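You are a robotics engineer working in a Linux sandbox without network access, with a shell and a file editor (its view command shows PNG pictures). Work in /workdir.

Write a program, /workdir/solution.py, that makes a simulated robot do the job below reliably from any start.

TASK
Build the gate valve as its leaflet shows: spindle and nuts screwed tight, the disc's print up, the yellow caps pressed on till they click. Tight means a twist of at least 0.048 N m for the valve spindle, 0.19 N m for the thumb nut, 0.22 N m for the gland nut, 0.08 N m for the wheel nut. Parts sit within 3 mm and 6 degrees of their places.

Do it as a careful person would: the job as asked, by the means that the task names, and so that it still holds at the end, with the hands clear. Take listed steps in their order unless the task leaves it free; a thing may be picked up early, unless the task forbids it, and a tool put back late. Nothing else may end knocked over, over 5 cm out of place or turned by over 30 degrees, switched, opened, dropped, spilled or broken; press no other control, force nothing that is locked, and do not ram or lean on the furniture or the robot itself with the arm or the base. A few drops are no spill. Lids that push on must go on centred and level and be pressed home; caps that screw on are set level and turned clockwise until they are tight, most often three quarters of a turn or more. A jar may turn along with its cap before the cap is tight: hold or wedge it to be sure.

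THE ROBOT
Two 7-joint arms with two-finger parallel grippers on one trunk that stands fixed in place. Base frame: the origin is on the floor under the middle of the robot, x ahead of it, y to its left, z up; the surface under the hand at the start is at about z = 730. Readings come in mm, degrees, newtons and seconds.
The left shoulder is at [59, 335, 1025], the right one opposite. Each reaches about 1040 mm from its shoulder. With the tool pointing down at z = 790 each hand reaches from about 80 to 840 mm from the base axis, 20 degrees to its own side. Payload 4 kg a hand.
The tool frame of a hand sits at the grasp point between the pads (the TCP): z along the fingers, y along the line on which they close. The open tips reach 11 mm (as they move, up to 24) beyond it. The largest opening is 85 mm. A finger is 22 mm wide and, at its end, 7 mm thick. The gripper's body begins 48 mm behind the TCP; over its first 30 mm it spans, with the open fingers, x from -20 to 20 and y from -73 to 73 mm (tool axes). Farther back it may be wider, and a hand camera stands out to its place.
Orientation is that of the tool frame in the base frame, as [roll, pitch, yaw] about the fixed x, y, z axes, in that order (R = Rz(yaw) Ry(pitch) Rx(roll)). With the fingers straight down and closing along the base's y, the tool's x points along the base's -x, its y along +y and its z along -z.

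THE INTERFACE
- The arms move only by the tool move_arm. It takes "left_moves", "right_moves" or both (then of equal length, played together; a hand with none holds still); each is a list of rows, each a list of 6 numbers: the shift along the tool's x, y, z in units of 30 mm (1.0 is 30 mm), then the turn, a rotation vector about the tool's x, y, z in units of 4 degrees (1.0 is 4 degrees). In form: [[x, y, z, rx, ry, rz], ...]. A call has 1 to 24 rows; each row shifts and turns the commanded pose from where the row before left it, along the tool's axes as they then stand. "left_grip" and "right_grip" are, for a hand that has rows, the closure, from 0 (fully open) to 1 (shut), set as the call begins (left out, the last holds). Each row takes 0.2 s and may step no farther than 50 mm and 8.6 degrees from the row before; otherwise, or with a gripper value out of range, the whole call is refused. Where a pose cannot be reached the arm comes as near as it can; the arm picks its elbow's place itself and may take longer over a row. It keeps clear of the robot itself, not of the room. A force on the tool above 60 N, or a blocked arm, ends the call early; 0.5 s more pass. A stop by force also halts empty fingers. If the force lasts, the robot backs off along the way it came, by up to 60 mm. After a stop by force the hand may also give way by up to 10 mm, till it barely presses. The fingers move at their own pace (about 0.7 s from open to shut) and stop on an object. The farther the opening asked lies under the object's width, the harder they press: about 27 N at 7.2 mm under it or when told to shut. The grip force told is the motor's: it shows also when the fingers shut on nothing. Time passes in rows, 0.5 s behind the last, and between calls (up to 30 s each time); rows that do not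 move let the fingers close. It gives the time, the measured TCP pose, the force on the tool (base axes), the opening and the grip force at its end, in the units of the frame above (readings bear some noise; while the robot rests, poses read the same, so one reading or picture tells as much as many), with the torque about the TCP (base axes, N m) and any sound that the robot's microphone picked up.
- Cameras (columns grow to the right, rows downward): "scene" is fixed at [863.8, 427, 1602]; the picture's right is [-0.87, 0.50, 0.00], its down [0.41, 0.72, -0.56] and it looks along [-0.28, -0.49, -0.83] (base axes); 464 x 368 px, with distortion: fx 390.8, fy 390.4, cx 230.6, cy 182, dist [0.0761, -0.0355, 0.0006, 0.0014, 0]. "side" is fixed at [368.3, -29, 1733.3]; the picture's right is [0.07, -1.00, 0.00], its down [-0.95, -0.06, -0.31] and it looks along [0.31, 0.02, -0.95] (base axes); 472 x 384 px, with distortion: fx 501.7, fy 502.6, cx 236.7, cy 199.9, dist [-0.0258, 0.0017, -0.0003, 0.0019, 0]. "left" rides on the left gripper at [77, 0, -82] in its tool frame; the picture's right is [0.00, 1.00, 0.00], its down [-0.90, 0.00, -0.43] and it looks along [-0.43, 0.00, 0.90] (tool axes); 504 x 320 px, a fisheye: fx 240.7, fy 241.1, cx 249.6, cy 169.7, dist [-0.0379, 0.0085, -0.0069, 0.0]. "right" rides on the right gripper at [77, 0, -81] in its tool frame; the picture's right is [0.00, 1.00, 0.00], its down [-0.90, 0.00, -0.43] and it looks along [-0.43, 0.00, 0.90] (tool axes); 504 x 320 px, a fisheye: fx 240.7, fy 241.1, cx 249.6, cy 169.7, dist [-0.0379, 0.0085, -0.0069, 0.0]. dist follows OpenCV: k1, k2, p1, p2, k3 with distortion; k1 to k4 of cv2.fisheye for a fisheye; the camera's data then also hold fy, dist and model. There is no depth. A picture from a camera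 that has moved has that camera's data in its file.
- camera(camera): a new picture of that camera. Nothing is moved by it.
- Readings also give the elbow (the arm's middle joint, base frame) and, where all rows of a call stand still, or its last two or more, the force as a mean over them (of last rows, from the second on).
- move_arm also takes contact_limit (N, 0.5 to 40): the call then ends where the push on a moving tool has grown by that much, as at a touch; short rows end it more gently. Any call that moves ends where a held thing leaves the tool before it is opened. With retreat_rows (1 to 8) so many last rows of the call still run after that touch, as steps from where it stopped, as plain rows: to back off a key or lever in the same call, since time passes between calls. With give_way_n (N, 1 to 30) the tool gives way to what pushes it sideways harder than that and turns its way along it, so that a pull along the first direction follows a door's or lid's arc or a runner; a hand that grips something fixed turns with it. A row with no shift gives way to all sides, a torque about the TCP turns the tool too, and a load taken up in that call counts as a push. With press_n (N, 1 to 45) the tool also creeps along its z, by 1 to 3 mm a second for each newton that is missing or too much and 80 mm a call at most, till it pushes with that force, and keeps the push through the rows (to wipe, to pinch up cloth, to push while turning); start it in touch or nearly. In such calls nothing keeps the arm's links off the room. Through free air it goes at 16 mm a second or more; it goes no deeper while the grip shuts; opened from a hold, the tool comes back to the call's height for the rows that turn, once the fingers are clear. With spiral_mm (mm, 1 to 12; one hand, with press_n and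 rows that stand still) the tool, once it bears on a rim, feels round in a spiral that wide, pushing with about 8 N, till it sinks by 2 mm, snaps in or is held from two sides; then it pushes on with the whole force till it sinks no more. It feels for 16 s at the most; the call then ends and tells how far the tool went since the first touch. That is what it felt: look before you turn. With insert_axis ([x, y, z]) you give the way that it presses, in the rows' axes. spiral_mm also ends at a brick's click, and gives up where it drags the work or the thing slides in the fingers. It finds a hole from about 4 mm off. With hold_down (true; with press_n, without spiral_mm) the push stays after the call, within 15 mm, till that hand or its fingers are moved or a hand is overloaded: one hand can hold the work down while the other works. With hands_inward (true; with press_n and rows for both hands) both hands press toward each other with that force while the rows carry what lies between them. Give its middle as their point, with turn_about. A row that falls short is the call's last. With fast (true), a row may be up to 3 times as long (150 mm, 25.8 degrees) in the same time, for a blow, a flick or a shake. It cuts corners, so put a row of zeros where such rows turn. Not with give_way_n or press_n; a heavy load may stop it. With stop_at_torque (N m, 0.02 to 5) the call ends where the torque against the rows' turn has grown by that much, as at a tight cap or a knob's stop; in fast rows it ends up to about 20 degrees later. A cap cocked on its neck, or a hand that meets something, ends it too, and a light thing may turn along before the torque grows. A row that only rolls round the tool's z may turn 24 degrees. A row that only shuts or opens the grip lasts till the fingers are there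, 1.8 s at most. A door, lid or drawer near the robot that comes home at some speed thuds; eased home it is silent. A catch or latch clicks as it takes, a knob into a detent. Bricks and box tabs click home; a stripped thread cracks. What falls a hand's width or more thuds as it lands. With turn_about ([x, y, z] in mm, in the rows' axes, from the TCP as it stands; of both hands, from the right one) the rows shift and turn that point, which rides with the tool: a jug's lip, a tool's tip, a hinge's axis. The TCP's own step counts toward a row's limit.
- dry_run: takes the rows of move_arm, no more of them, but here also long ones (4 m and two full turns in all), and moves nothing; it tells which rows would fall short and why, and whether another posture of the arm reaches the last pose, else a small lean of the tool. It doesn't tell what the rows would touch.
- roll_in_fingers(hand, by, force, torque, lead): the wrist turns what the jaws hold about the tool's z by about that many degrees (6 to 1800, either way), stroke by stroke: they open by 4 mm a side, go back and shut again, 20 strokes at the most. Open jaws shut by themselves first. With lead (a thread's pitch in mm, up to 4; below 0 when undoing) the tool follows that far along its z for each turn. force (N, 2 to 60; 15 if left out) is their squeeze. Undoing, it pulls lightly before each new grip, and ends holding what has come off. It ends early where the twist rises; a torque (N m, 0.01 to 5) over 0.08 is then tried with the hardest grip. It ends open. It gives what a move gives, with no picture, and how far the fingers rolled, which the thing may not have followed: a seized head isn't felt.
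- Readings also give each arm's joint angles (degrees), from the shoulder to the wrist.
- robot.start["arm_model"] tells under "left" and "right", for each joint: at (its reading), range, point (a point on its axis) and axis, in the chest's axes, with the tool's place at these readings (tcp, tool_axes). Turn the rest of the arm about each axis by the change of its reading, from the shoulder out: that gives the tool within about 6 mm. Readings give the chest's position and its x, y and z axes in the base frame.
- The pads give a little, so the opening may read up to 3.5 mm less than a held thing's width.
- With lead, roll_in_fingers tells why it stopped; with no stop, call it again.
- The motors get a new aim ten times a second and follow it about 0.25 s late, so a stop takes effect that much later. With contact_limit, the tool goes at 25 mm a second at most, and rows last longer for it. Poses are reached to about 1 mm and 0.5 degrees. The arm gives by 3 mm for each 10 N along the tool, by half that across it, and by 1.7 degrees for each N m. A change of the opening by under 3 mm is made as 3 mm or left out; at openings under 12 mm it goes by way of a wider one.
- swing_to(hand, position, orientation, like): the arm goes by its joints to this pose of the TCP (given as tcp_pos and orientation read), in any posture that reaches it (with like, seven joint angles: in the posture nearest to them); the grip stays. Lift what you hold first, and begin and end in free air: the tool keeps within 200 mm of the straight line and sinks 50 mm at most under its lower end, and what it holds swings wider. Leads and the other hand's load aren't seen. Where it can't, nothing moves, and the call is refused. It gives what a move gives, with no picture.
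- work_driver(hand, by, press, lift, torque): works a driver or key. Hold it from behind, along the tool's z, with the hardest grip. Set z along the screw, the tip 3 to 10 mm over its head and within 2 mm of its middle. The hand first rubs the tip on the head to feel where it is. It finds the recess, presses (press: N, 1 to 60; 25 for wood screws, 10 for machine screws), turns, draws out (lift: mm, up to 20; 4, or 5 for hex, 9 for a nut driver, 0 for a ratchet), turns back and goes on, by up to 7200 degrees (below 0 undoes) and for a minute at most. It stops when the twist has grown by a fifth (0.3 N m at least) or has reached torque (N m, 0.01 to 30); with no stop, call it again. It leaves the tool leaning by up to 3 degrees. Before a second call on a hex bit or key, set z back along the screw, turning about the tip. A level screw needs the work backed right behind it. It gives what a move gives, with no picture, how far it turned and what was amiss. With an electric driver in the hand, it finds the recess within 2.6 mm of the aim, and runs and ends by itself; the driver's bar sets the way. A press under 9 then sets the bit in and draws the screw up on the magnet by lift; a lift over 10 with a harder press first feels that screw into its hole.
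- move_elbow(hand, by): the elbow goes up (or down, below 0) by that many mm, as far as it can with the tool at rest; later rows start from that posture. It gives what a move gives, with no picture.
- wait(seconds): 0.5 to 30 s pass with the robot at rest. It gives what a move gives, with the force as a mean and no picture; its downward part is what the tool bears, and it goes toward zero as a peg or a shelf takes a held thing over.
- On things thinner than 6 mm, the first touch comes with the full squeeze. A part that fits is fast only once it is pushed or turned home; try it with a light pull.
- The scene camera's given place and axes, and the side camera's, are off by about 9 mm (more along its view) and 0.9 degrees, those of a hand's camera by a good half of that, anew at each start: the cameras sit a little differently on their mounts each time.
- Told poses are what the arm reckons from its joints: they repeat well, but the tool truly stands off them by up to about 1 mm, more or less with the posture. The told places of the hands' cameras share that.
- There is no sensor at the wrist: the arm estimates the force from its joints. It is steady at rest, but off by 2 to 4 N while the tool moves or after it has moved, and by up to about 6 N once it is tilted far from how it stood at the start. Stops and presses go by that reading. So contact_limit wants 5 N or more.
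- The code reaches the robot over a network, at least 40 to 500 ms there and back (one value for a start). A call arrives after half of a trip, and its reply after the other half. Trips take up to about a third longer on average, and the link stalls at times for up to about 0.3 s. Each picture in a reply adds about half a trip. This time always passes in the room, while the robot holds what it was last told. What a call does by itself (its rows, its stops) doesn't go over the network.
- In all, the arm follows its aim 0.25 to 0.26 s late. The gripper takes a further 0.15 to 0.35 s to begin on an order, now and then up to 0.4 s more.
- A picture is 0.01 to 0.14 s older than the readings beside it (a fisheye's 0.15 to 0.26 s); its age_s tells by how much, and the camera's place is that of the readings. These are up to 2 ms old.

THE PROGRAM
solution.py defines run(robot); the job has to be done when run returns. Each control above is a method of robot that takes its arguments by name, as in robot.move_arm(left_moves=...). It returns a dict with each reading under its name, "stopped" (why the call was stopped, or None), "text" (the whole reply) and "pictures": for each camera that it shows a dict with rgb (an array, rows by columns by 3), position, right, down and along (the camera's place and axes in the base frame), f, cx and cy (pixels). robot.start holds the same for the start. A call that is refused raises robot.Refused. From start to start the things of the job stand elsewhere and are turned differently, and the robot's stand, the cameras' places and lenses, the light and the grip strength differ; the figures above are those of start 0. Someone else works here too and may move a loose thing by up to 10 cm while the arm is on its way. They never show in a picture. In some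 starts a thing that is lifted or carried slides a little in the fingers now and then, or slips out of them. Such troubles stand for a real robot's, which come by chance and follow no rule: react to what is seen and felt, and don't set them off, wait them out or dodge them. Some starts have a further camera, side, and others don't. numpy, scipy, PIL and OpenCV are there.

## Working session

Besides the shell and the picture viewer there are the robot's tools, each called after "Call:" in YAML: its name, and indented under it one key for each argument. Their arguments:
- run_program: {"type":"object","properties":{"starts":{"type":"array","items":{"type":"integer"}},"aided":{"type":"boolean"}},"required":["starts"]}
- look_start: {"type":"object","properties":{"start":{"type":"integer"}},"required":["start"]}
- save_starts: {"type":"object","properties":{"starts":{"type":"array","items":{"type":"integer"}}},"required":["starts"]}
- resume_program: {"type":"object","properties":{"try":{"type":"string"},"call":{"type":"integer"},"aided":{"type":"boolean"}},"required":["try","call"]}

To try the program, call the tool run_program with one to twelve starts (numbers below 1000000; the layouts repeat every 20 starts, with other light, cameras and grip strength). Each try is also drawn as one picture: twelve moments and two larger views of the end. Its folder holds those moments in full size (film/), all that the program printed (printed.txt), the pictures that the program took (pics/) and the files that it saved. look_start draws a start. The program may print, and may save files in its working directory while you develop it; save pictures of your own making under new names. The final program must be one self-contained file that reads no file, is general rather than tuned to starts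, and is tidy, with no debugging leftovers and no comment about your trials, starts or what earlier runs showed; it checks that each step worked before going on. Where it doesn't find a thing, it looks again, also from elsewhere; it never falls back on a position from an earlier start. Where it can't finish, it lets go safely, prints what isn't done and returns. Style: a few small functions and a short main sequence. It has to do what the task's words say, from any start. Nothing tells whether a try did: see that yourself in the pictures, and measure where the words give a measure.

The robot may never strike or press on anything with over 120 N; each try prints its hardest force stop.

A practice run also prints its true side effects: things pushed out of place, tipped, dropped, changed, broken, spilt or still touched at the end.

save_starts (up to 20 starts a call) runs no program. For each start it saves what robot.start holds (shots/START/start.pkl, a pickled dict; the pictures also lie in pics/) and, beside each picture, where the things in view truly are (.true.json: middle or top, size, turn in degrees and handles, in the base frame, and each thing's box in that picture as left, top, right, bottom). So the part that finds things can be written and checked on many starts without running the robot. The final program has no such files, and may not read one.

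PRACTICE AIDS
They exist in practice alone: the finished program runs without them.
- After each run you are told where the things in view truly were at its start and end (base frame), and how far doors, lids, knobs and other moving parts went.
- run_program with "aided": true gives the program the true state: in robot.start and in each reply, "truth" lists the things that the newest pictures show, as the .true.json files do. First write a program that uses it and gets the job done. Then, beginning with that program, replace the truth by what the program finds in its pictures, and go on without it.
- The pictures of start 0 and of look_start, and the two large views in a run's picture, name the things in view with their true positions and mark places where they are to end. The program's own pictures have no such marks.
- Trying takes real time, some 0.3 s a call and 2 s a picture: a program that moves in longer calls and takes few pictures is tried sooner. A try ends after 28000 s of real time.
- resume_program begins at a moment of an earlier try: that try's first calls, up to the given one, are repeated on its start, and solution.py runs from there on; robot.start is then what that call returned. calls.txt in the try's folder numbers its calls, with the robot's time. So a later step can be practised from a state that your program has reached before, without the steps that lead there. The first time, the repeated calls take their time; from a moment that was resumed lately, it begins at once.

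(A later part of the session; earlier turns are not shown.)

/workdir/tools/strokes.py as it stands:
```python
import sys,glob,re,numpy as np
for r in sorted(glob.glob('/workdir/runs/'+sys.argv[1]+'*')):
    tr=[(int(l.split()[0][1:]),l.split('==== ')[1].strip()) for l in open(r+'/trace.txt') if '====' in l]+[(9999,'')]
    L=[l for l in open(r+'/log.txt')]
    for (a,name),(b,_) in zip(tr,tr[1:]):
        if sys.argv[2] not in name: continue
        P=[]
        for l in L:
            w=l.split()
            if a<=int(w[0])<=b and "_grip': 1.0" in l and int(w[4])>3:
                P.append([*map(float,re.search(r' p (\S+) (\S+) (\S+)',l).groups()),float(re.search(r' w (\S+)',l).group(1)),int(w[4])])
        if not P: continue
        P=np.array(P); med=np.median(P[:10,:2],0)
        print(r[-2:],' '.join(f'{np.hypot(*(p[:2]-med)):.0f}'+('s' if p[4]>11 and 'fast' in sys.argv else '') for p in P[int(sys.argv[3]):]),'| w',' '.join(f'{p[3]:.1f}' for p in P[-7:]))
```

Call:
run_program:
  starts: [90,91,92,93,94,95,96,97,98,99,100,101]

```text
start 90: the program ran to its end; ended at 2326 s after 1013 calls; force stops 0; side effects: none; picture: runs/048_start90/film.png
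truly, at the start (base frame, mm): gate wedge middle [743.0, 337.0, 785.0], turned -73.0 degrees; thrust washer middle [777.0, 229.0, 757.0], turned -73.0 degrees; bonnet gasket middle [607.0, 238.0, 758.0], turned -73.0 degrees; valve bonnet middle [569.0, 50.0, 762.0], turned -77.0 degrees; bonnet washer middle [721.0, -216.0, 757.0], turned -86.0 degrees; bonnet washer middle [666.0, -220.0, 757.0], turned -86.0 degrees; packing ring middle [671.0, 314.0, 757.0], turned -73.0 degrees; packing ring middle [686.0, 262.0, 757.0], turned -73.0 degrees; packing ring middle [702.0, 210.0, 757.0], turned -73.0 degrees; packing gland middle [611.0, -224.0, 754.0], turned -86.0 degrees; spare handwheel middle [577.0, -82.0, 734.0], turned -62.0 degrees; wheel disc middle [615.0, -278.0, 757.0], turned -86.0 degrees; valve spindle middle [761.0, 279.0, 807.0], turned -73.0 degrees; thumb nut middle [725.0, -270.0, 755.0], turned -86.0 degrees; stud cap middle [729.0, -323.0, 755.0], turned -86.0 degrees; thumb nut middle [670.0, -274.0, 755.0], turned -86.0 degrees
truly, at the end (base frame, mm): gate wedge middle [740.0, -20.0, 787.0], turned -92.0 degrees; thrust washer middle [740.0, -20.0, 835.0], turned -75.0 degrees; bonnet gasket middle [739.0, -21.0, 809.0], turned -90.0 degrees; valve bonnet middle [740.0, -20.0, 843.0], turned -90.0 degrees; packing ring middle [740.0, -20.0, 867.0], turned -83.0 degrees; packing ring middle [740.0, -20.0, 861.0], turned -87.0 degrees; packing ring middle [740.0, -20.0, 855.0], turned -73.0 degrees; packing gland middle [740.0, -20.0, 876.0], turned -132.0 degrees; spare handwheel middle [739.0, -20.0, 904.0], turned -92.0 degrees; wheel disc middle [739.0, -20.0, 910.0], turned -86.0 degrees; valve spindle middle [739.0, -20.0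, 865.0], turned -92.0 degrees; thumb nut middle [740.0, -74.0, 829.0], turned -39.0 degrees; stud cap middle [740.0, -74.0, 846.0], turned -61.0 degrees; thumb nut middle [740.0, 34.0, 829.0], turned -142.0 degrees; stud cap middle [740.0, 34.0, 846.0], turned -150.0 degrees; gland nut middle [740.0, -20.0, 877.0], turned -48.0 degrees
#327 the thumb nut 1 slipped out of the fingers; trying again
end #1013 t2326

start 91: the program ran to its end; ended at 2516 s after 986 calls; force stops 0; side effects: none; picture: runs/048_start91/film.png
truly, at the start (base frame, mm): gate wedge middle [764.0, 317.0, 785.0], turned -94.0 degrees; thrust washer middle [757.0, 205.0, 757.0], turned -94.0 degrees; bonnet gasket middle [602.0, 275.0, 758.0], turned -94.0 degrees; valve bonnet middle [620.0, 39.0, 762.0], turned -84.0 degrees; bonnet washer middle [754.0, -204.0, 757.0], turned -90.0 degrees; bonnet washer middle [699.0, -205.0, 757.0], turned -90.0 degrees; packing ring middle [689.0, 322.0, 757.0], turned -94.0 degrees; packing ring middle [685.0, 269.0, 757.0], turned -94.0 degrees; packing ring middle [681.0, 215.0, 757.0], turned -94.0 degrees; packing gland middle [644.0, -205.0, 754.0], turned -90.0 degrees; spare handwheel middle [558.0, -119.0, 734.0], turned -85.0 degrees; wheel disc middle [645.0, -259.0, 757.0], turned -90.0 degrees; valve spindle middle [761.0, 258.0, 807.0], turned -94.0 degrees; thumb nut middle [755.0, -258.0, 755.0], turned -90.0 degrees; stud cap middle [755.0, -312.0, 755.0], turned -90.0 degrees; thumb nut middle [700.0, -259.0, 755.0], turned -90.0 degrees
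truly, at the end (base frame, mm): gate wedge middle [740.0, -20.0, 787.0], turned -92.0 degrees; thrust washer middle [740.0, -20.0, 835.0], turned -102.0 degrees; bonnet gasket middle [740.0, -20.0, 809.0], turned -90.0 degrees; valve bonnet middle [740.0, -20.0, 843.0], turned -91.0 degrees; bonnet washer middle [740.0, -74.0, 821.0], turned -64.0 degrees; bonnet washer middle [740.0, 33.0, 821.0], turned -128.0 degrees; packing ring middle [740.0, -20.0, 867.0], turned -106.0 degrees; packing ring middle [740.0, -20.0, 861.0], turned -110.0 degrees; packing ring middle [740.0, -20.0, 855.0], turned -91.0 degrees; packing gland middle [740.0, -20.0, 876.0], turned -117.0 degrees; spare handwheel middle [739.0, -20.0, 904.0], turned -92.0 degrees; wheel disc middle [739.0, -20.0, 910.0], turned -88.0 degrees; valve spindle middle [740.0, -20.0, 865.0], turned -92.0 degrees; thumb nut middle [740.0, -74.0, 829.0], turned -56.0 degrees; stud cap middle [740.0, -74.0, 846.0], turned -63.0 degrees; thumb nut middle [740.0, 34.0, 829.0], turned -163.0 degrees
#821 FAILED gland nut the fingers keep losing the gland nut
end #986 t2516

start 92: the program ran to its end; ended at 495 s after 320 calls; force stops 0; side effects: gv wedge on the floor; picture: runs/048_start92/film.png
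truly, at the start (base frame, mm): gate wedge middle [716.0, 305.0, 785.0], turned -89.0 degrees; thrust washer middle [719.0, 192.0, 757.0], turned -89.0 degrees; bonnet gasket middle [558.0, 249.0, 758.0], turned -89.0 degrees; valve bonnet middle [589.0, 64.0, 762.0], turned -105.0 degrees; bonnet washer middle [761.0, -246.0, 757.0], turned -97.0 degrees; bonnet washer middle [706.0, -240.0, 757.0], turned -97.0 degrees; packing ring middle [640.0, 304.0, 757.0], turned -89.0 degrees; packing ring middle [641.0, 250.0, 757.0], turned -89.0 degrees; packing ring middle [642.0, 196.0, 757.0], turned -89.0 degrees; packing gland middle [652.0, -234.0, 754.0], turned -97.0 degrees; spare handwheel middle [597.0, -69.0, 734.0], turned -88.0 degrees; wheel disc middle [645.0, -287.0, 757.0], turned -97.0 degrees; valve spindle middle [718.0, 245.0, 807.0], turned -89.0 degrees; thumb nut middle [755.0, -300.0, 755.0], turned -97.0 degrees; stud cap middle [748.0, -354.0, 755.0], turned -97.0 degrees; thumb nut middle [700.0, -294.0, 755.0], turned -97.0 degrees
truly, at the end (base frame, mm): gate wedge middle [458.0, -192.0, 20.0], turned -141.0 degrees; thrust washer middle [719.0, 192.0, 757.0], turned -89.0 degrees; bonnet gasket middle [558.0, 249.0, 758.0], turned -89.0 degrees; valve bonnet middle [589.0, 64.0, 762.0], turned -105.0 degrees; bonnet washer middle [761.0, -246.0, 757.0], turned -97.0 degrees; bonnet washer middle [706.0, -240.0, 757.0], turned -97.0 degrees; packing ring middle [640.0, 304.0, 757.0], turned -89.0 degrees; packing ring middle [641.0, 250.0, 757.0], turned -89.0 degrees; packing ring middle [641.0, 196.0, 757.0], turned -89.0 degrees; packing gland middle [652.0, -234.0, 754.0], turned -97.0 degrees; spare handwheel middle [597.0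, -69.0, 734.0], turned -88.0 degrees; wheel disc middle [645.0, -287.0, 757.0], turned -97.0 degrees; valve spindle middle [718.0, 245.0, 807.0], turned -89.0 degrees; thumb nut middle [755.0, -300.0, 755.0], turned -97.0 degrees; stud cap middle [748.0, -354.0, 755.0], turned -97.0 degrees; thumb nut middle [700.0, -294.0, 755.0], turned -97.0 degrees
#58 the wedge slipped out of the fingers; trying again
#112 the wedge was not found standing within reach; trying again
#161 the wedge was not found standing within reach; trying again
#210 the wedge was not found standing within reach; trying again
#264 the wedge was not found standing within reach; trying again
#313 the wedge was not found standing within reach
#315 Stopped: the wedge could not be put on. Not done: wedge, spindle, gasket, thrust washer, bonnet, washer 1, washer 2, thumb nut 1, thumb nut 2, cap 1, cap 2, packing ring 1, packing ring 2, packing ring 3, gland, gland nut, handwheel, disc, wheel nut.
end #320 t495

start 93: the program ran to its end; ended at 2778 s after 1398 calls; force stops 0; side effects: none; picture: runs/048_start93/film.png
truly, at the start (base frame, mm): gate wedge middle [745.0, 282.0, 785.0], turned -84.0 degrees; thrust washer middle [759.0, 170.0, 757.0], turned -84.0 degrees; bonnet gasket middle [594.0, 209.0, 758.0], turned -84.0 degrees; valve bonnet middle [624.0, 26.0, 762.0], turned -82.0 degrees; bonnet washer middle [777.0, -239.0, 757.0], turned -89.0 degrees; bonnet washer middle [722.0, -239.0, 757.0], turned -89.0 degrees; packing ring middle [670.0, 272.0, 757.0], turned -84.0 degrees; packing ring middle [676.0, 219.0, 757.0], turned -84.0 degrees; packing ring middle [682.0, 165.0, 757.0], turned -84.0 degrees; packing gland middle [667.0, -240.0, 754.0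], turned -89.0 degrees; spare handwheel middle [604.0, -123.0, 734.0], turned -54.0 degrees; wheel disc middle [668.0, -294.0, 757.0], turned -89.0 degrees; valve spindle middle [753.0, 222.0, 807.0], turned -84.0 degrees; thumb nut middle [778.0, -293.0, 755.0], turned -89.0 degrees; stud cap middle [778.0, -347.0, 755.0], turned -89.0 degrees; thumb nut middle [723.0, -293.0, 755.0], turned -89.0 degrees
truly, at the end (base frame, mm): gate wedge middle [740.0, -20.0, 787.0], turned -92.0 degrees; thrust washer middle [740.0, -20.0, 836.0], turned -91.0 degrees; bonnet gasket middle [741.0, -21.0, 809.0], turned -90.0 degrees; valve bonnet middle [741.0, -21.0, 843.0], turned -90.0 degrees; bonnet washer middle [740.0, -74.0, 821.0], turned -60.0 degrees; bonnet washer middle [740.0, 33.0, 821.0], turned -130.0 degrees; packing ring middle [741.0, -21.0, 867.0], turned -116.0 degrees; packing ring middle [741.0, -21.0, 861.0], turned -91.0 degrees; packing ring middle [741.0, -21.0, 855.0], turned -91.0 degrees; packing gland middle [741.0, -21.0, 876.0], turned -121.0 degrees; spare handwheel middle [741.0, -21.0, 904.0], turned -91.0 degrees; wheel disc middle [741.0, -21.0, 910.0], turned -93.0 degrees; valve spindle middle [740.0, -20.0, 865.0], turned -91.0 degrees; thumb nut middle [740.0, -74.0, 829.0], turned -40.0 degrees; stud cap middle [740.0, -74.0, 846.0], turned -62.0 degrees; thumb nut middle [740.0, 34.0, 829.0], turned -146.0 degrees
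#776 the packing ring 3 does not go on; trying again
#865 the packing ring 3 does not go on; trying again
#954 the packing ring 3 does not go on; trying again
#1078 the packing ring 3 does not go on; trying again
end #1398 t2778

start 94: the program ran to its end; ended at 2340 s after 987 calls; force stops 0; side effects: none; picture: runs/048_start94/film.png
truly, at the start (base frame, mm): gate wedge middle [724.0, 296.0, 785.0], turned -86.0 degrees; thrust washer middle [734.0, 183.0, 757.0], turned -86.0 degrees; bonnet gasket middle [570.0, 229.0, 758.0], turned -86.0 degrees; valve bonnet middle [604.0, 22.0, 762.0], turned -78.0 degrees; bonnet washer middle [766.0, -264.0, 757.0], turned -106.0 degrees; bonnet washer middle [714.0, -248.0, 757.0], turned -106.0 degrees; packing ring middle [648.0, 289.0, 757.0], turned -86.0 degrees; packing ring middle [652.0, 235.0, 757.0], turned -86.0 degrees; packing ring middle [657.0, 181.0, 757.0], turned -86.0 degrees; packing gland middle [661.0, -233.0, 754.0], turned -106.0 degrees; spare handwheel middle [576.0, -123.0, 734.0], turned -48.0 degrees; wheel disc middle [646.0, -284.0, 757.0], turned -106.0 degrees; valve spindle middle [730.0, 236.0, 807.0], turned -86.0 degrees; thumb nut middle [751.0, -315.0, 755.0], turned -106.0 degrees; stud cap middle [736.0, -367.0, 755.0], turned -106.0 degrees; thumb nut middle [698.0, -300.0, 755.0], turned -106.0 degrees
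truly, at the end (base frame, mm): gate wedge middle [740.0, -20.0, 787.0], turned -92.0 degrees; thrust washer middle [740.0, -20.0, 835.0], turned -99.0 degrees; bonnet gasket middle [740.0, -20.0, 809.0], turned -90.0 degrees; valve bonnet middle [740.0, -20.0, 843.0], turned -91.0 degrees; packing ring middle [740.0, -20.0, 867.0], turned -94.0 degrees; packing ring middle [740.0, -20.0, 861.0], turned -92.0 degrees; packing ring middle [740.0, -20.0, 855.0], turned -91.0 degrees; packing gland middle [740.0, -20.0, 876.0], turned -110.0 degrees; spare handwheel middle [739.0, -20.0, 904.0], turned -92.0 degrees; wheel disc middle [740.0, -20.0, 910.0], turned -108.0 degrees; valve spindle middle [740.0, -20.0, 865.0], turned -92.0 degrees; thumb nut middle [740.0, -74.0, 829.0], turned -69.0 degrees; stud cap middle [740.0, -74.0, 846.0], turned -82.0 degrees; thumb nut middle [740.0, 34.0, 829.0], turned -176.0 degrees; stud cap middle [740.0, 34.0, 846.0], turned -145.0 degrees; gland nut middle [740.0, -20.0, 877.0], turned -64.0 degrees
end #987 t2340

start 95: the program ran to its end; ended at 2334 s after 1073 calls; force stops 0; side effects: none; picture: runs/048_start95/film.png
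truly, at the start (base frame, mm): gate wedge middle [764.0, 314.0, 785.0], turned -91.0 degrees; thrust washer middle [763.0, 201.0, 757.0], turned -91.0 degrees; bonnet gasket middle [604.0, 262.0, 758.0], turned -91.0 degrees; valve bonnet middle [567.0, 15.0, 762.0], turned -95.0 degrees; bonnet washer middle [741.0, -232.0, 757.0], turned -80.0 degrees; bonnet washer middle [687.0, -241.0, 757.0], turned -80.0 degrees; packing ring middle [686.0, 206.0, 757.0], turned -91.0 degrees; packing gland middle [633.0, -251.0, 754.0], turned -80.0 degrees; spare handwheel middle [566.0, -121.0, 734.0], turned -105.0 degrees; wheel disc middle [642.0, -304.0, 757.0], turned -80.0 degrees; valve spindle middle [764.0, 254.0, 807.0], turned -91.0 degrees; thumb nut middle [751.0, -285.0, 755.0], turned -80.0 degrees; stud cap middle [760.0, -338.0, 755.0], turned -80.0 degrees; thumb nut middle [696.0, -294.0, 755.0], turned -80.0 degrees; stud cap middle [706.0, -348.0, 755.0], turned -80.0 degrees; gland nut middle [583.0, -284.0, 758.0], turned -80.0 degrees
truly, at the end (base frame, mm): gate wedge middle [740.0, -20.0, 787.0], turned -92.0 degrees; bonnet gasket middle [740.0, -20.0, 809.0], turned -90.0 degrees; valve bonnet middle [740.0, -21.0, 843.0], turned -91.0 degrees; packing ring middle [740.0, -20.0, 867.0], turned -92.0 degrees; packing ring middle [740.0, -21.0, 861.0], turned -101.0 degrees; packing gland middle [740.0, -21.0, 876.0], turned -84.0 degrees; spare handwheel middle [739.0, -21.0, 905.0], turned -100.0 degrees; wheel disc middle [739.0, -21.0, 910.0], turned -88.0 degrees; valve spindle middle [740.0, -21.0, 865.0], turned -101.0 degrees; thumb nut middle [740.0, -74.0, 829.0], turned -43.0 degrees; stud cap middle [740.0, -74.0, 846.0],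 turned -57.0 degrees; thumb nut middle [740.0, 34.0, 829.0], turned -151.0 degrees; stud cap middle [740.0, 34.0, 846.0], turned -149.0 degrees; gland nut middle [740.0, -21.0, 877.0], turned -42.0 degrees; wheel nut middle [739.0, -21.0, 917.0], turned -37.0 degrees; pegged parts board middle [667.0, -300.0, 745.0], turned -80.0 degrees
#83 the spindle has slid in the fingers; trying again
end #1073 t2334

start 96: the program ran to its end; ended at 2846 s after 1173 calls; force stops 0; side effects: none; picture: runs/048_start96/film.png
truly, at the start (base frame, mm): gate wedge middle [788.0, 299.0, 785.0], turned -108.0 degrees; thrust washer middle [756.0, 190.0, 757.0], turned -108.0 degrees; bonnet gasket middle [621.0, 294.0, 758.0], turned -108.0 degrees; valve bonnet middle [589.0, 49.0, 762.0], turned -103.0 degrees; bonnet washer middle [765.0, -208.0, 757.0], turned -91.0 degrees; bonnet washer middle [710.0, -207.0, 757.0], turned -91.0 degrees; packing ring middle [716.0, 320.0, 757.0], turned -108.0 degrees; packing ring middle [700.0, 269.0, 757.0], turned -108.0 degrees; packing ring middle [684.0, 217.0, 757.0], turned -108.0 degrees; packing gland middle [655.0, -206.0, 754.0], turned -91.0 degrees; spare handwheel middle [638.0, -98.0, 734.0], turned -77.0 degrees; wheel disc middle [654.0, -260.0, 757.0], turned -91.0 degrees; valve spindle middle [772.0, 241.0, 807.0], turned -108.0 degrees; thumb nut middle [764.0, -262.0, 755.0], turned -91.0 degrees; stud cap middle [764.0, -316.0, 755.0], turned -91.0 degrees; thumb nut middle [709.0, -261.0, 755.0], turned -91.0 degrees
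truly, at the end (base frame, mm): gate wedge middle [740.0, -20.0, 787.0], turned -92.0 degrees; thrust washer middle [740.0, -21.0, 836.0], turned -91.0 degrees; bonnet gasket middle [740.0, -21.0, 809.0], turned -90.0 degrees; valve bonnet middle [740.0, -21.0, 843.0], turned -91.0 degrees; packing ring middle [740.0, -21.0, 867.0], turned -115.0 degrees; packing ring middle [740.0, -21.0, 861.0], turned -119.0 degrees; packing ring middle [740.0, -21.0, 855.0], turned -118.0 degrees; packing gland middle [740.0, -21.0, 876.0], turned -117.0 degrees; spare handwheel middle [740.0, -21.0, 905.0], turned -91.0 degrees; wheel disc middle [740.0, -21.0, 910.0], turned -92.0 degrees; valve spindle middle [740.0, -21.0, 865.0], turned -91.0 degrees; thumb nut middle [740.0, -74.0, 829.0], turned -47.0 degrees; stud cap middle [740.0, -74.0, 846.0], turned -63.0 degrees; thumb nut middle [740.0, 34.0, 829.0], turned -156.0 degrees; stud cap middle [613.0, -46.0, 738.0], turned -147.0 degrees; gland nut middle [740.0, -21.0, 877.0], turned -44.0 degrees
#564 the cap 1 slipped out of the fingers; trying again
#602 the fingers did not get down to the cap 1; trying again
#669 the fingers did not get down to the cap 1; trying again
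#722 the fingers did not get down to the cap 1; trying again
#736 the fingers did not get down to the cap 1; trying again
#751 the fingers did not get down to the cap 1
#753 FAILED cap 1 the cap 1 could not be put on
#902 the gland slipped out of the fingers; trying again
end #1173 t2846

start 97: the program ran to its end; ended at 2888 s after 1316 calls; force stops 0; side effects: none; picture: runs/048_start97/film.png
truly, at the start (base frame, mm): gate wedge middle [752.0, 279.0, 785.0], turned -109.0 degrees; thrust washer middle [717.0, 171.0, 757.0], turned -109.0 degrees; bonnet gasket middle [584.0, 277.0, 758.0], turned -109.0 degrees; valve bonnet middle [635.0, 13.0, 762.0], turned -86.0 degrees; bonnet washer middle [758.0, -212.0, 757.0], turned -89.0 degrees; bonnet washer middle [703.0, -212.0, 757.0], turned -89.0 degrees; packing ring middle [680.0, 302.0, 757.0], turned -109.0 degrees; packing ring middle [663.0, 251.0, 757.0], turned -109.0 degrees; packing ring middle [646.0, 199.0, 757.0], turned -109.0 degrees; packing gland middle [648.0, -213.0, 754.0], turned -89.0 degrees; spare handwheel middle [553.0, -103.0, 734.0], turned -75.0 degrees; wheel disc middle [649.0, -267.0, 757.0], turned -89.0 degrees; valve spindle middle [734.0, 221.0, 807.0], turned -109.0 degrees; thumb nut middle [759.0, -266.0, 755.0], turned -89.0 degrees; stud cap middle [759.0, -320.0, 755.0], turned -89.0 degrees; thumb nut middle [704.0, -266.0, 755.0], turned -89.0 degrees
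truly, at the end (base frame, mm): gate wedge middle [740.0, -20.0, 787.0], turned -92.0 degrees; thrust washer middle [740.0, -21.0, 836.0], turned -171.0 degrees; bonnet gasket middle [740.0, -20.0, 809.0], turned -90.0 degrees; valve bonnet middle [740.0, -21.0, 843.0], turned -91.0 degrees; bonnet washer middle [740.0, -75.0, 821.0], turned -62.0 degrees; bonnet washer middle [740.0, 34.0, 821.0], turned -125.0 degrees; packing ring middle [740.0, -21.0, 867.0], turned -118.0 degrees; packing ring middle [740.0, -21.0, 861.0], turned -115.0 degrees; packing ring middle [740.0, -21.0, 855.0], turned -114.0 degrees; packing gland middle [639.0, -159.0, 740.0], turned -123.0 degrees; spare handwheel middle [741.0, -21.0, 905.0], turned -92.0 degrees; wheel disc middle [740.0, -22.0, 910.0], turned -91.0 degrees; valve spindle middle [740.0, -21.0, 865.0], turned -91.0 degrees; thumb nut middle [740.0, -74.0, 829.0], turned -39.0 degrees; stud cap middle [740.0, -74.0, 846.0], turned -63.0 degrees; thumb nut middle [740.0, 34.0, 829.0], turned -143.0 degrees
#191 the thrust washer slipped out of the fingers; trying again
#224 the fingers missed the thrust washer; trying again
#311 the bonnet was not found standing within reach; trying again
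#830 the gland slipped out of the fingers; trying again
#879 the gland was not found standing within reach; trying again
#928 the gland was not found standing within reach; trying again
#977 the gland was not found standing within reach; trying again
#1021 the gland was not found standing within reach; trying again
#1070 the gland was not found standing within reach
#1072 FAILED gland the gland could not be put on
end #1316 t2888

start 98: the program ran to its end; ended at 2552 s after 1019 calls; force stops 0; side effects: none; picture: runs/048_start98/film.png
truly, at the start (base frame, mm): gate wedge middle [769.0, 275.0, 785.0], turned -108.0 degrees; thrust washer middle [735.0, 167.0, 757.0], turned -108.0 degrees; bonnet gasket middle [601.0, 272.0, 758.0], turned -108.0 degrees; valve bonnet middle [599.0, 24.0, 762.0], turned -78.0 degrees; bonnet washer middle [718.0, -199.0, 757.0], turned -78.0 degrees; bonnet washer middle [664.0, -211.0, 757.0], turned -78.0 degrees; packing ring middle [697.0, 298.0, 757.0], turned -108.0 degrees; packing ring middle [680.0, 246.0, 757.0], turned -108.0 degrees; packing ring middle [663.0, 195.0, 757.0], turned -108.0 degrees; packing gland middle [610.0, -222.0, 754.0], turned -78.0 degrees; spare handwheel middle [576.0, -104.0, 734.0], turned -67.0 degrees; wheel disc middle [621.0, -275.0, 757.0], turned -78.0 degrees; valve spindle middle [752.0, 218.0, 807.0], turned -108.0 degrees; thumb nut middle [729.0, -252.0, 755.0], turned -78.0 degrees; stud cap middle [740.0, -305.0, 755.0], turned -78.0 degrees; thumb nut middle [675.0, -263.0, 755.0], turned -78.0 degrees
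truly, at the end (base frame, mm): gate wedge middle [740.0, -20.0, 787.0], turned -92.0 degrees; thrust washer middle [740.0, -20.0, 835.0], turned -117.0 degrees; bonnet gasket middle [740.0, -21.0, 809.0], turned -90.0 degrees; valve bonnet middle [740.0, -20.0, 843.0], turned -91.0 degrees; bonnet washer middle [740.0, -74.0, 821.0], turned -64.0 degrees; bonnet washer middle [740.0, 34.0, 821.0], turned -129.0 degrees; packing ring middle [740.0, -20.0, 867.0], turned -120.0 degrees; packing ring middle [740.0, -20.0, 861.0], turned -121.0 degrees; packing ring middle [740.0, -20.0, 855.0], turned -121.0 degrees; packing gland middle [740.0, -20.0, 876.0], turned -80.0 degrees; spare handwheel middle [741.0, -21.0, 904.0], turned -92.0 degrees; wheel disc middle [741.0, -21.0, 910.0], turned -85.0 degrees; valve spindle middle [740.0, -20.0, 865.0], turned -92.0 degrees; thumb nut middle [740.0, -74.0, 829.0], turned -41.0 degrees; stud cap middle [740.0, -74.0, 846.0], turned -57.0 degrees; thumb nut middle [740.0, 34.0, 829.0], turned -149.0 degrees
#164 the gasket has tipped in the fingers; trying again
end #1019 t2552

start 99: the program ran to its end; ended at 2279 s after 991 calls; force stops 0; side effects: none; picture: runs/048_start99/film.png
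truly, at the start (base frame, mm): gate wedge middle [770.0, 309.0, 785.0], turned -101.0 degrees; thrust washer middle [751.0, 198.0, 757.0], turned -101.0 degrees; bonnet gasket middle [604.0, 284.0, 758.0], turned -101.0 degrees; valve bonnet middle [639.0, 73.0, 762.0], turned -85.0 degrees; bonnet washer middle [728.0, -208.0, 757.0], turned -76.0 degrees; bonnet washer middle [674.0, -222.0, 757.0], turned -76.0 degrees; packing ring middle [696.0, 322.0, 757.0], turned -101.0 degrees; packing ring middle [686.0, 269.0, 757.0], turned -101.0 degrees; packing ring middle [676.0, 216.0, 757.0], turned -101.0 degrees; packing gland middle [621.0, -235.0, 754.0], turned -76.0 degrees; spare handwheel middle [578.0, -90.0, 734.0], turned -75.0 degrees; wheel disc middle [634.0, -288.0, 757.0], turned -76.0 degrees; valve spindle middle [761.0, 250.0, 807.0], turned -101.0 degrees; thumb nut middle [741.0, -261.0, 755.0], turned -76.0 degrees; stud cap middle [754.0, -313.0, 755.0], turned -76.0 degrees; thumb nut middle [688.0, -274.0, 755.0], turned -76.0 degrees
truly, at the end (base frame, mm): gate wedge middle [740.0, -20.0, 787.0], turned -92.0 degrees; thrust washer middle [740.0, -20.0, 836.0], turned -101.0 degrees; bonnet gasket middle [740.0, -20.0, 809.0], turned -91.0 degrees; valve bonnet middle [740.0, -21.0, 843.0], turned -91.0 degrees; bonnet washer middle [740.0, -74.0, 821.0], turned -58.0 degrees; packing ring middle [740.0, -21.0, 867.0], turned -122.0 degrees; packing ring middle [740.0, -21.0, 861.0], turned -113.0 degrees; packing ring middle [740.0, -21.0, 855.0], turned -91.0 degrees; packing gland middle [740.0, -21.0, 876.0], turned -69.0 degrees; spare handwheel middle [740.0, -22.0, 905.0], turned -92.0 degrees; wheel disc middle [740.0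, -22.0, 910.0], turned -83.0 degrees; valve spindle middle [740.0, -21.0, 865.0], turned -92.0 degrees; thumb nut middle [740.0, -74.0, 829.0], turned -39.0 degrees; stud cap middle [740.0, -74.0, 846.0], turned -76.0 degrees; thumb nut middle [740.0, 34.0, 829.0], turned -147.0 degrees; stud cap middle [740.0, 34.0, 846.0], turned -139.0 degrees
end #991 t2279

start 100: the program ran to its end; ended at 2421 s after 987 calls; force stops 0; side effects: none; picture: runs/048_start100/film.png
truly, at the start (base frame, mm): gate wedge middle [735.0, 276.0, 785.0], turned -96.0 degrees; thrust washer middle [724.0, 163.0, 757.0], turned -96.0 degrees; bonnet gasket middle [571.0, 238.0, 758.0], turned -96.0 degrees; valve bonnet middle [621.0, 33.0, 762.0], turned -76.0 degrees; bonnet washer middle [744.0, -276.0, 757.0], turned -110.0 degrees; bonnet washer middle [692.0, -257.0, 757.0], turned -110.0 degrees; packing ring middle [660.0, 283.0, 757.0], turned -96.0 degrees; packing ring middle [654.0, 229.0, 757.0], turned -96.0 degrees; packing ring middle [648.0, 176.0, 757.0], turned -96.0 degrees; packing gland middle [640.0, -238.0, 754.0], turned -110.0 degrees; spare handwheel middle [611.0, -122.0, 734.0], turned -49.0 degrees; wheel disc middle [622.0, -288.0, 757.0], turned -110.0 degrees; valve spindle middle [730.0, 216.0, 807.0], turned -96.0 degrees; thumb nut middle [725.0, -326.0, 755.0], turned -110.0 degrees; stud cap middle [706.0, -377.0, 755.0], turned -110.0 degrees; thumb nut middle [673.0, -307.0, 755.0], turned -110.0 degrees
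truly, at the end (base frame, mm): gate wedge middle [740.0, -20.0, 787.0], turned -92.0 degrees; thrust washer middle [740.0, -20.0, 836.0], turned -113.0 degrees; bonnet gasket middle [740.0, -20.0, 809.0], turned -90.0 degrees; valve bonnet middle [740.0, -21.0, 843.0], turned -90.0 degrees; bonnet washer middle [740.0, -75.0, 821.0], turned -95.0 degrees; bonnet washer middle [741.0, 34.0, 821.0], turned -153.0 degrees; packing ring middle [740.0, -20.0, 867.0], turned -116.0 degrees; packing ring middle [740.0, -20.0, 861.0], turned -112.0 degrees; packing ring middle [740.0, -20.0, 855.0], turned -111.0 degrees; packing gland middle [740.0, -20.0, 876.0], turned -114.0 degrees; spare handwheel middle [740.0, -20.0, 905.0], turned -92.0 degrees; wheel disc middle [740.0, -20.0, 910.0], turned -117.0 degrees; valve spindle middle [740.0, -20.0, 865.0], turned -92.0 degrees; thumb nut middle [740.0, -74.0, 829.0], turned -68.0 degrees; stud cap middle [740.0, -74.0, 846.0], turned -88.0 degrees; thumb nut middle [740.0, 34.0, 829.0], turned -174.0 degrees
556 REFUSED swing_to it found no way there; nothing moved
end #987 t2421

start 101: the program ran to its end; ended at 2323 s after 978 calls; force stops 0; side effects: none; picture: runs/048_start101/film.png
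truly, at the start (base frame, mm): gate wedge middle [742.0, 285.0, 785.0], turned -84.0 degrees; thrust washer middle [755.0, 173.0, 757.0], turned -84.0 degrees; bonnet gasket middle [590.0, 214.0, 758.0], turned -84.0 degrees; valve bonnet middle [592.0, 30.0, 762.0], turned -103.0 degrees; bonnet washer middle [758.0, -195.0, 757.0], turned -91.0 degrees; bonnet washer middle [703.0, -194.0, 757.0], turned -91.0 degrees; packing ring middle [667.0, 277.0, 757.0], turned -84.0 degrees; packing ring middle [673.0, 223.0, 757.0], turned -84.0 degrees; packing ring middle [678.0, 169.0, 757.0], turned -84.0 degrees; packing gland middle [648.0, -194.0, 754.0], turned -91.0 degrees; spare handwheel middle [554.0, -97.0, 734.0], turned -79.0 degrees; wheel disc middle [647.0, -248.0, 757.0], turned -91.0 degrees; valve spindle middle [750.0, 226.0, 807.0], turned -84.0 degrees; thumb nut middle [757.0, -249.0, 755.0], turned -91.0 degrees; stud cap middle [757.0, -303.0, 755.0], turned -91.0 degrees; thumb nut middle [702.0, -248.0, 755.0], turned -91.0 degrees
truly, at the end (base frame, mm): gate wedge middle [740.0, -20.0, 787.0], turned -92.0 degrees; thrust washer middle [741.0, -21.0, 836.0], turned -95.0 degrees; bonnet gasket middle [740.0, -21.0, 809.0], turned -90.0 degrees; valve bonnet middle [741.0, -20.0, 843.0], turned -90.0 degrees; packing ring middle [741.0, -20.0, 867.0], turned -91.0 degrees; packing ring middle [741.0, -20.0, 861.0], turned -91.0 degrees; packing ring middle [741.0, -20.0, 855.0], turned -91.0 degrees; packing gland middle [740.0, -20.0, 876.0], turned -117.0 degrees; spare handwheel middle [741.0, -21.0, 904.0], turned -93.0 degrees; wheel disc middle [742.0, -21.0, 910.0], turned -87.0 degrees; valve spindle middle [741.0, -20.0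, 865.0], turned -91.0 degrees; thumb nut middle [740.0, -74.0, 829.0], turned -42.0 degrees; stud cap middle [740.0, -74.0, 846.0], turned -62.0 degrees; thumb nut middle [740.0, 34.0, 829.0], turned -148.0 degrees; stud cap middle [740.0, 34.0, 846.0], turned -153.0 degrees; gland nut middle [741.0, -20.0, 877.0], turned -40.0 degrees
end #978 t2323
```

```bash
cd /workdir; python3 tools/strokes.py 048 "gland nut" 10 2>&1 | cut -c1-200 | head -30; grep -n "==== 15" -A22 runs/048_start91/trace.txt | cut -c1-150; sed -n 785,824p runs/048_start91/log.txt | cut -c1-210
```

```text
00 0 0 0 6 1 5 0 5 1 5 1 5 0 | w 34.6 34.6 34.6 34.6 34.6 34.6 34.6
01 0 1 0 7 1 7 1 7 0 8 0 8 0 | w 33.9 33.9 33.9 33.9 33.9 33.9 34.4
90 0 0 1 4 0 4 0 4 0 4 0 4 1 | w 34.4 34.4 34.4 34.4 34.4 34.4 34.4
91 0 1 0 5 2 6 12 5 12 5 13 5 13 5 5 5 1 5 1 | w 7.8 34.1 33.5 34.1 34.1 34.1 33.5
93 0 1 0 7 2 6 3 6 3 6 2 6 2 | w 34.6 34.6 34.6 34.6 34.6 34.6 33.8
94 0 0 0 6 1 6 1 6 1 6 1 6 2 | w 33.3 33.3 33.6 33.3 33.6 33.6 33.9
95 1 1 1 6 1 6 1 6 1 7 1 6 1 | w 34.1 34.1 34.3 34.1 34.3 34.1 34.3
96 0 1 0 6 1 7 1 6 3 6 2 6 2 | w 34.3 34.1 34.3 34.1 34.3 34.3 34.3
97 0 0 1 6 2 6 1 6 2 7 2 6 2 | w 33.3 33.3 33.3 33.3 33.3 33.3 33.3
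98 2 1 2 7 3 10 5 10 4 11 2 10 4 | w 33.6 33.6 33.9 33.6 33.9 33.6 33.9
99 0 1 1 7 3 10 2 7 3 7 2 7 3 | w 33.6 33.6 33.6 33.6 33.6 33.6 33.9
186:#733 t1746 ==== 15 gland nut
187-#737 t1753 search see_place v737 d[-0.42 -0.58  0.    0.  ] s0.78
188-#737 t1753 bright_spot v737 d[-0.2 -0.4] c3
189-#737 t1753 place gland nut [ 589.9  -229.31  748.      0.31]
190-#742 t1764 search approach v742 d[-0.49 -0.51  0.    0.  ] s1.00
191-#747 t1772 fetch gland nut w33.5 h20 point[-14.18   0.    30.45] later90
192-#749 t1775 fit v749 d[-0.1   0.83  0.    0.  ] s0.83
193-#753 t1784 fit v753 d[0.35 0.39 0.   0.  ] s0.93
194-#756 t1788 lower descend z919.4 (+0.4) xy[0.03 0.36] F[-1.   0.7  3.9]
195-#757 t1793 lower descend z872.7 (+2.2) xy[-0.78 -0.28] F[-2.5 -0.6  7.7]
196-#792 t1921 lower touch z886.7 (+2.5) xy[1.01 0.5 ] F[-2.8  0.9  5.8]
197-#793 t1922 touch -0.8 
198-#821 t2061 PRINT FAILED gland nut the fingers keep losing the gland nut
199-#823 t2064 ==== 16 handwheel
200-#827 t2070 search see_place v827 d[-0.16 -0.63  0.    0.  ] s0.97
201-#827 t2070 bright_spot v827 d[-0.8  0.4] c70
202-#831 t2077 search see_place v831 d[-0.2 -0.3  0.   0. ] s0.90
203-#831 t2077 bright_spot v831 d[-0.2 -0.2] c16
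204-#835 t2084 place handwheel [ 558.65 -119.15  730.      4.97]
205-#840 t2093 search approach v840 d[-0.74 -0.69  0.   -0.59] s0.88
206-#845 t2102 fetch handwheel w52.1 h34 point[-10.18   0.    22.6 ] later30
207-#847 t2104 fit v847 d[-0.2   0.53  0.    0.  ] s0.93
208-#851 t2110 fit v851 d[ 0.06 -0.08  0.    0.  ] s0.81
785 t1899.5 move_arm right 11 {'fast': True, 'right_grip': 1.0} p 735.4 -19.4 900.2 o -179.3 -38.0 -15.8 F -0.1 -5.4 2.2 T 0.63 -0.17 0.24 w 33.2 g 42.7 q 58 58 51 67 -20 40 -39
786 t1903.8 move_arm right 8 {'fast': True, 'right_grip': 0.49} p 741.0 -26.0 899.2 o 179.7 -38.2 90.1 F -1.5 -0.1 3.7 T -0.43 -0.26 0.17 w 43.7 g 0.0 q -2 71 -47 35 7 71 75
787 t1907.9 move_arm right 11 {'fast': True, 'right_grip': 1.0} p 734.9 -19.4 901.4 o -179.9 -38.3 -15.2 F -2.7 -1.7 5.8 T 0.07 -0.13 0.32 w 33.5 g 42.6 q 58 58 50 67 -18 40 -40
788 t1912.2 move_arm right 8 {'fast': True, 'right_grip': 0.49} p 740.5 -26.3 898.9 o -179.8 -38.0 90.1 F -1.8 -0.2 2.9 T -0.14 -0.21 0.12 w 43.7 g 0.0 q -1 71 -47 34 8 72 74
789 t1914.6 move_arm right 7 {} p 735.5 -24.3 925.8 o 180.0 -38.2 37.6 F -0.9 1.5 1.6 T -0.08 -0.05 0.08 w 43.7 g 0.0 q 10 45 -18 78 3 22 16
790 t1915.7 move_arm right 1 {} p 736.0 -23.9 925.7 o 179.9 -38.1 37.2 F -0.7 1.8 2.2 T -0.24 0.03 -0.05 w 43.7 g 0.1 q 10 45 -18 78 3 22 16
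791 t1917.2 move_arm right 1 {'right_grip': 0.85} p 736.0 -24.1 925.5 o -179.9 -37.9 37.1 F -1.8 2.2 1.6 T -0.34 -0.08 -0.15 w 12.4 g 0.0 q 10 45 -18 77 3 23 16
792 t1921.3 move_arm right 16 {'contact_limit': 9} p 736.5 -23.7 912.8 o 180.0 -38.0 37.1 F -2.8 0.9 5.8 T -0.27 0.00 0.22 w 12.4 g 0.0 q 10 46 -17 78 3 21 16
793 t1922.5 move_arm right 1 {} p 737.0 -23.7 923.2 o -179.9 -37.8 37.0 F -0.8 -0.3 0.1 T -0.04 -0.06 0.18 w 12.4 g 0.0 q 10 45 -18 77 3 23 16
794 t1924.1 move_arm right 1 {'right_grip': 0.49} p 737.1 -23.7 923.7 o -179.9 -37.9 37.0 F -0.7 -0.4 0.1 T -0.04 -0.06 0.17 w 43.7 g 0.0 q 10 45 -18 77 3 23 16
795 t1926.6 move_arm right 7 {} p 741.3 -26.9 923.6 o 179.8 -37.8 89.9 F -0.2 -1.3 3.3 T -0.22 -0.02 0.27 w 43.7 g 0.1 q -1 69 -47 33 8 74 73
796 t1928.0 move_arm right 3 {} p 740.4 -26.8 898.1 o 179.9 -37.8 89.8 F -0.5 -0.5 4.6 T -0.31 -0.21 0.31 w 43.7 g 0.0 q -1 70 -47 36 8 71 74
797 t1929.1 move_arm right 1 {} p 740.6 -27.0 898.8 o 179.9 -37.8 89.8 F -0.4 -0.3 3.8 T -0.23 -0.18 0.29 w 43.7 g 0.1 q -2 70 -47 36 8 71 74
798 t1935.2 move_arm right 24 {'fast': False, 'right_grip': 1.0} p 738.4 -23.3 899.2 o -180.0 -38.5 44.4 F 6.0 2.6 1.5 T 0.11 -0.22 0.74 w 34.1 g 42.7 q 4 49 -25 76 3 22 27
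799 t1940.9 move_arm right 24 {'fast': False, 'right_grip': 1.0} p 736.8 -20.2 899.7 o -180.0 -38.4 -14.0 F 4.1 -3.2 3.9 T 0.05 -0.20 0.81 w 34.4 g 42.2 q 54 55 40 68 -6 37 -47
800 t1946.3 move_arm right 10 {'fast': True, 'right_grip': 0.49} p 740.9 -26.4 899.0 o -179.8 -38.0 90.0 F -0.7 -1.1 2.5 T -0.13 -0.06 0.22 w 43.1 g 0.1 q -2 72 -52 34 12 72 73
801 t1951.9 move_arm right 24 {'fast': False, 'right_grip': 1.0} p 740.3 -21.1 899.4 o 179.9 -39.0 44.9 F 12.9 6.5 1.9 T 0.18 -0.37 0.81 w 34.1 g 42.4 q 3 50 -28 76 9 22 23
802 t1957.6 move_arm right 24 {'fast': False, 'right_grip': 1.0} p 746.7 -22.5 906.1 o -179.2 -39.6 -14.5 F 21.8 -1.7 2.8 T -0.01 -0.62 0.64 w 29.1 g 42.9 q 52 54 37 67 -1 36 -50
803 t1962.7 move_arm right 10 {'fast': True, 'right_grip': 0.49} p 740.2 -26.4 898.2 o 180.0 -37.9 90.2 F -1.3 -1.1 2.5 T -0.01 -0.17 0.15 w 43.7 g 0.1 q -2 72 -53 35 13 72 73
804 t1968.3 move_arm right 24 {'fast': False, 'right_grip': 1.0} p 739.4 -22.1 900.4 o 179.8 -38.6 45.2 F 9.1 4.3 1.0 T 0.20 -0.39 0.74 w 34.1 g 43.0 q 3 50 -29 76 10 23 22
805 t1974.0 move_arm right 24 {'fast': False, 'right_grip': 1.0} p 746.1 -22.6 905.9 o -179.1 -39.8 -14.7 F 23.5 -1.2 3.3 T 0.14 -0.40 0.50 w 29.1 g 43.0 q 52 54 36 68 0 36 -51
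806 t1979.5 move_arm right 10 {'fast': True, 'right_grip': 0.49} p 740.4 -27.0 899.0 o 179.8 -38.0 90.7 F -1.2 -1.3 2.4 T -0.08 -0.21 0.26 w 42.8 g 0.1 q -2 71 -50 34 10 72 74
807 t1985.2 move_arm right 24 {'fast': False, 'right_grip': 1.0} p 739.8 -21.5 899.6 o 179.9 -38.6 43.9 F 12.0 4.1 3.4 T 0.19 -0.03 1.08 w 34.1 g 42.8 q 4 50 -26 76 6 22 24
808 t1990.6 move_arm right 23 {'fast': False, 'right_grip': 1.0} p 747.0 -22.8 913.4 o -178.7 -39.1 -15.6 F 19.6 -1.0 11.2 T 0.03 -0.16 0.17 w 7.8 g 43.0 q 53 55 39 66 -3 38 -49
809 t1996.0 move_arm right 10 {'fast': True, 'right_grip': 0.49} p 740.1 -27.0 899.1 o -180.0 -37.9 89.8 F -1.4 -1.0 4.2 T -0.27 -0.30 0.16 w 43.1 g 0.1 q -2 72 -54 35 15 72 72
810 t2001.6 move_arm right 24 {'fast': False, 'right_grip': 1.0} p 739.4 -22.0 900.3 o -180.0 -38.8 43.7 F 9.5 5.7 3.4 T -0.18 -0.05 0.91 w 34.1 g 42.9 q 3 50 -29 76 12 22 19
811 t2007.0 move_arm right 23 {'fast': False, 'right_grip': 1.0} p 747.6 -23.0 912.9 o -178.8 -39.6 -15.4 F 22.3 -4.0 12.3 T 0.44 0.10 0.38 w 7.8 g 42.7 q 51 54 35 66 3 37 -53
812 t2012.4 move_arm right 10 {'fast': True, 'right_grip': 0.49} p 740.9 -26.8 899.8 o 179.8 -38.1 90.2 F -1.4 -1.1 3.3 T -0.10 -0.08 0.22 w 43.1 g 0.0 q -3 72 -55 35 16 72 72
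813 t2018.1 move_arm right 24 {'fast': False, 'right_grip': 1.0} p 739.3 -22.4 899.9 o -179.8 -38.5 43.3 F 11.5 2.7 3.9 T 0.30 0.12 1.18 w 34.1 g 41.4 q 3 50 -29 76 12 22 18
814 t2023.6 move_arm right 23 {'fast': False, 'right_grip': 1.0} p 739.8 -20.8 901.7 o -179.4 -38.5 -14.5 F 11.4 -1.5 4.0 T 0.32 -0.12 0.74 w 33.5 g 40.0 q 51 54 33 67 3 37 -53
815 t2028.7 move_arm right 10 {'fast': True, 'right_grip': 0.49} p 739.8 -26.9 899.0 o -179.8 -37.8 89.8 F 1.5 -0.7 2.9 T -0.27 0.27 0.46 w 43.7 g 0.1 q -3 73 -56 35 17 72 71
816 t2034.4 move_arm right 24 {'fast': False, 'right_grip': 1.0} p 737.3 -24.1 899.0 o -179.7 -38.3 43.6 F 4.0 1.6 1.4 T 0.10 -0.01 1.02 w 34.1 g 42.6 q 2 50 -30 76 14 23 17
817 t2039.9 move_arm right 23 {'fast': False, 'right_grip': 1.0} p 734.3 -19.4 899.5 o 179.9 -38.4 -13.5 F 3.2 -3.7 2.3 T 0.19 -0.12 0.98 w 34.1 g 43.0 q 51 53 32 68 5 37 -53
818 t2044.6 move_arm right 10 {'fast': True, 'right_grip': 0.49} p 741.1 -26.9 898.7 o 179.9 -38.4 90.1 F 0.9 -1.3 3.7 T -0.15 0.13 0.41 w 42.8 g 0.1 q -3 72 -54 35 14 72 72
819 t2050.2 move_arm right 24 {'fast': False, 'right_grip': 1.0} p 736.8 -24.6 899.1 o 179.9 -38.2 45.1 F 4.2 0.9 3.1 T -0.04 0.10 0.99 w 34.1 g 42.7 q 2 50 -30 76 12 23 21
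820 t2055.9 move_arm right 24 {'fast': False, 'right_grip': 1.0} p 734.1 -19.2 899.7 o 179.6 -38.1 -13.2 F 1.0 -4.4 1.3 T 0.15 -0.16 1.25 w 33.5 g 42.9 q 52 54 34 68 2 37 -52
821 t2060.6 move_arm right 10 {'fast': True, 'right_grip': 0.49} p 740.9 -27.4 899.4 o -179.7 -37.9 90.1 F -0.6 -2.3 3.6 T -0.09 -0.03 0.10 w 42.8 g 0.1 q -3 74 -61 34 22 74 70
822 t2062.1 move_arm right 1 {'right_grip': 0.36} p 740.4 -26.7 899.0 o -179.6 -37.9 90.1 F -1.2 -1.9 3.9 T -0.10 -0.09 0.09 w 54.9 g 0.1 q -3 74 -61 34 22 74 70
823 t2063.5 move_arm right 3 {} p 739.5 -27.0 1000.8 o -179.7 -37.9 90.0 F -0.5 -1.3 1.2 T 0.00 0.04 0.31 w 54.9 g 0.1 q 3 69 -60 18 20 88 68
824 t2066.1 move_arm right 8 {} p 735.6 -22.8 1001.8 o -179.8 -38.1 29.8 F -1.5 -1.9 2.9 T 0.00 0.01 0.28 w 54.9 g 0.1 q 8 41 -27 72 24 33 -10
```

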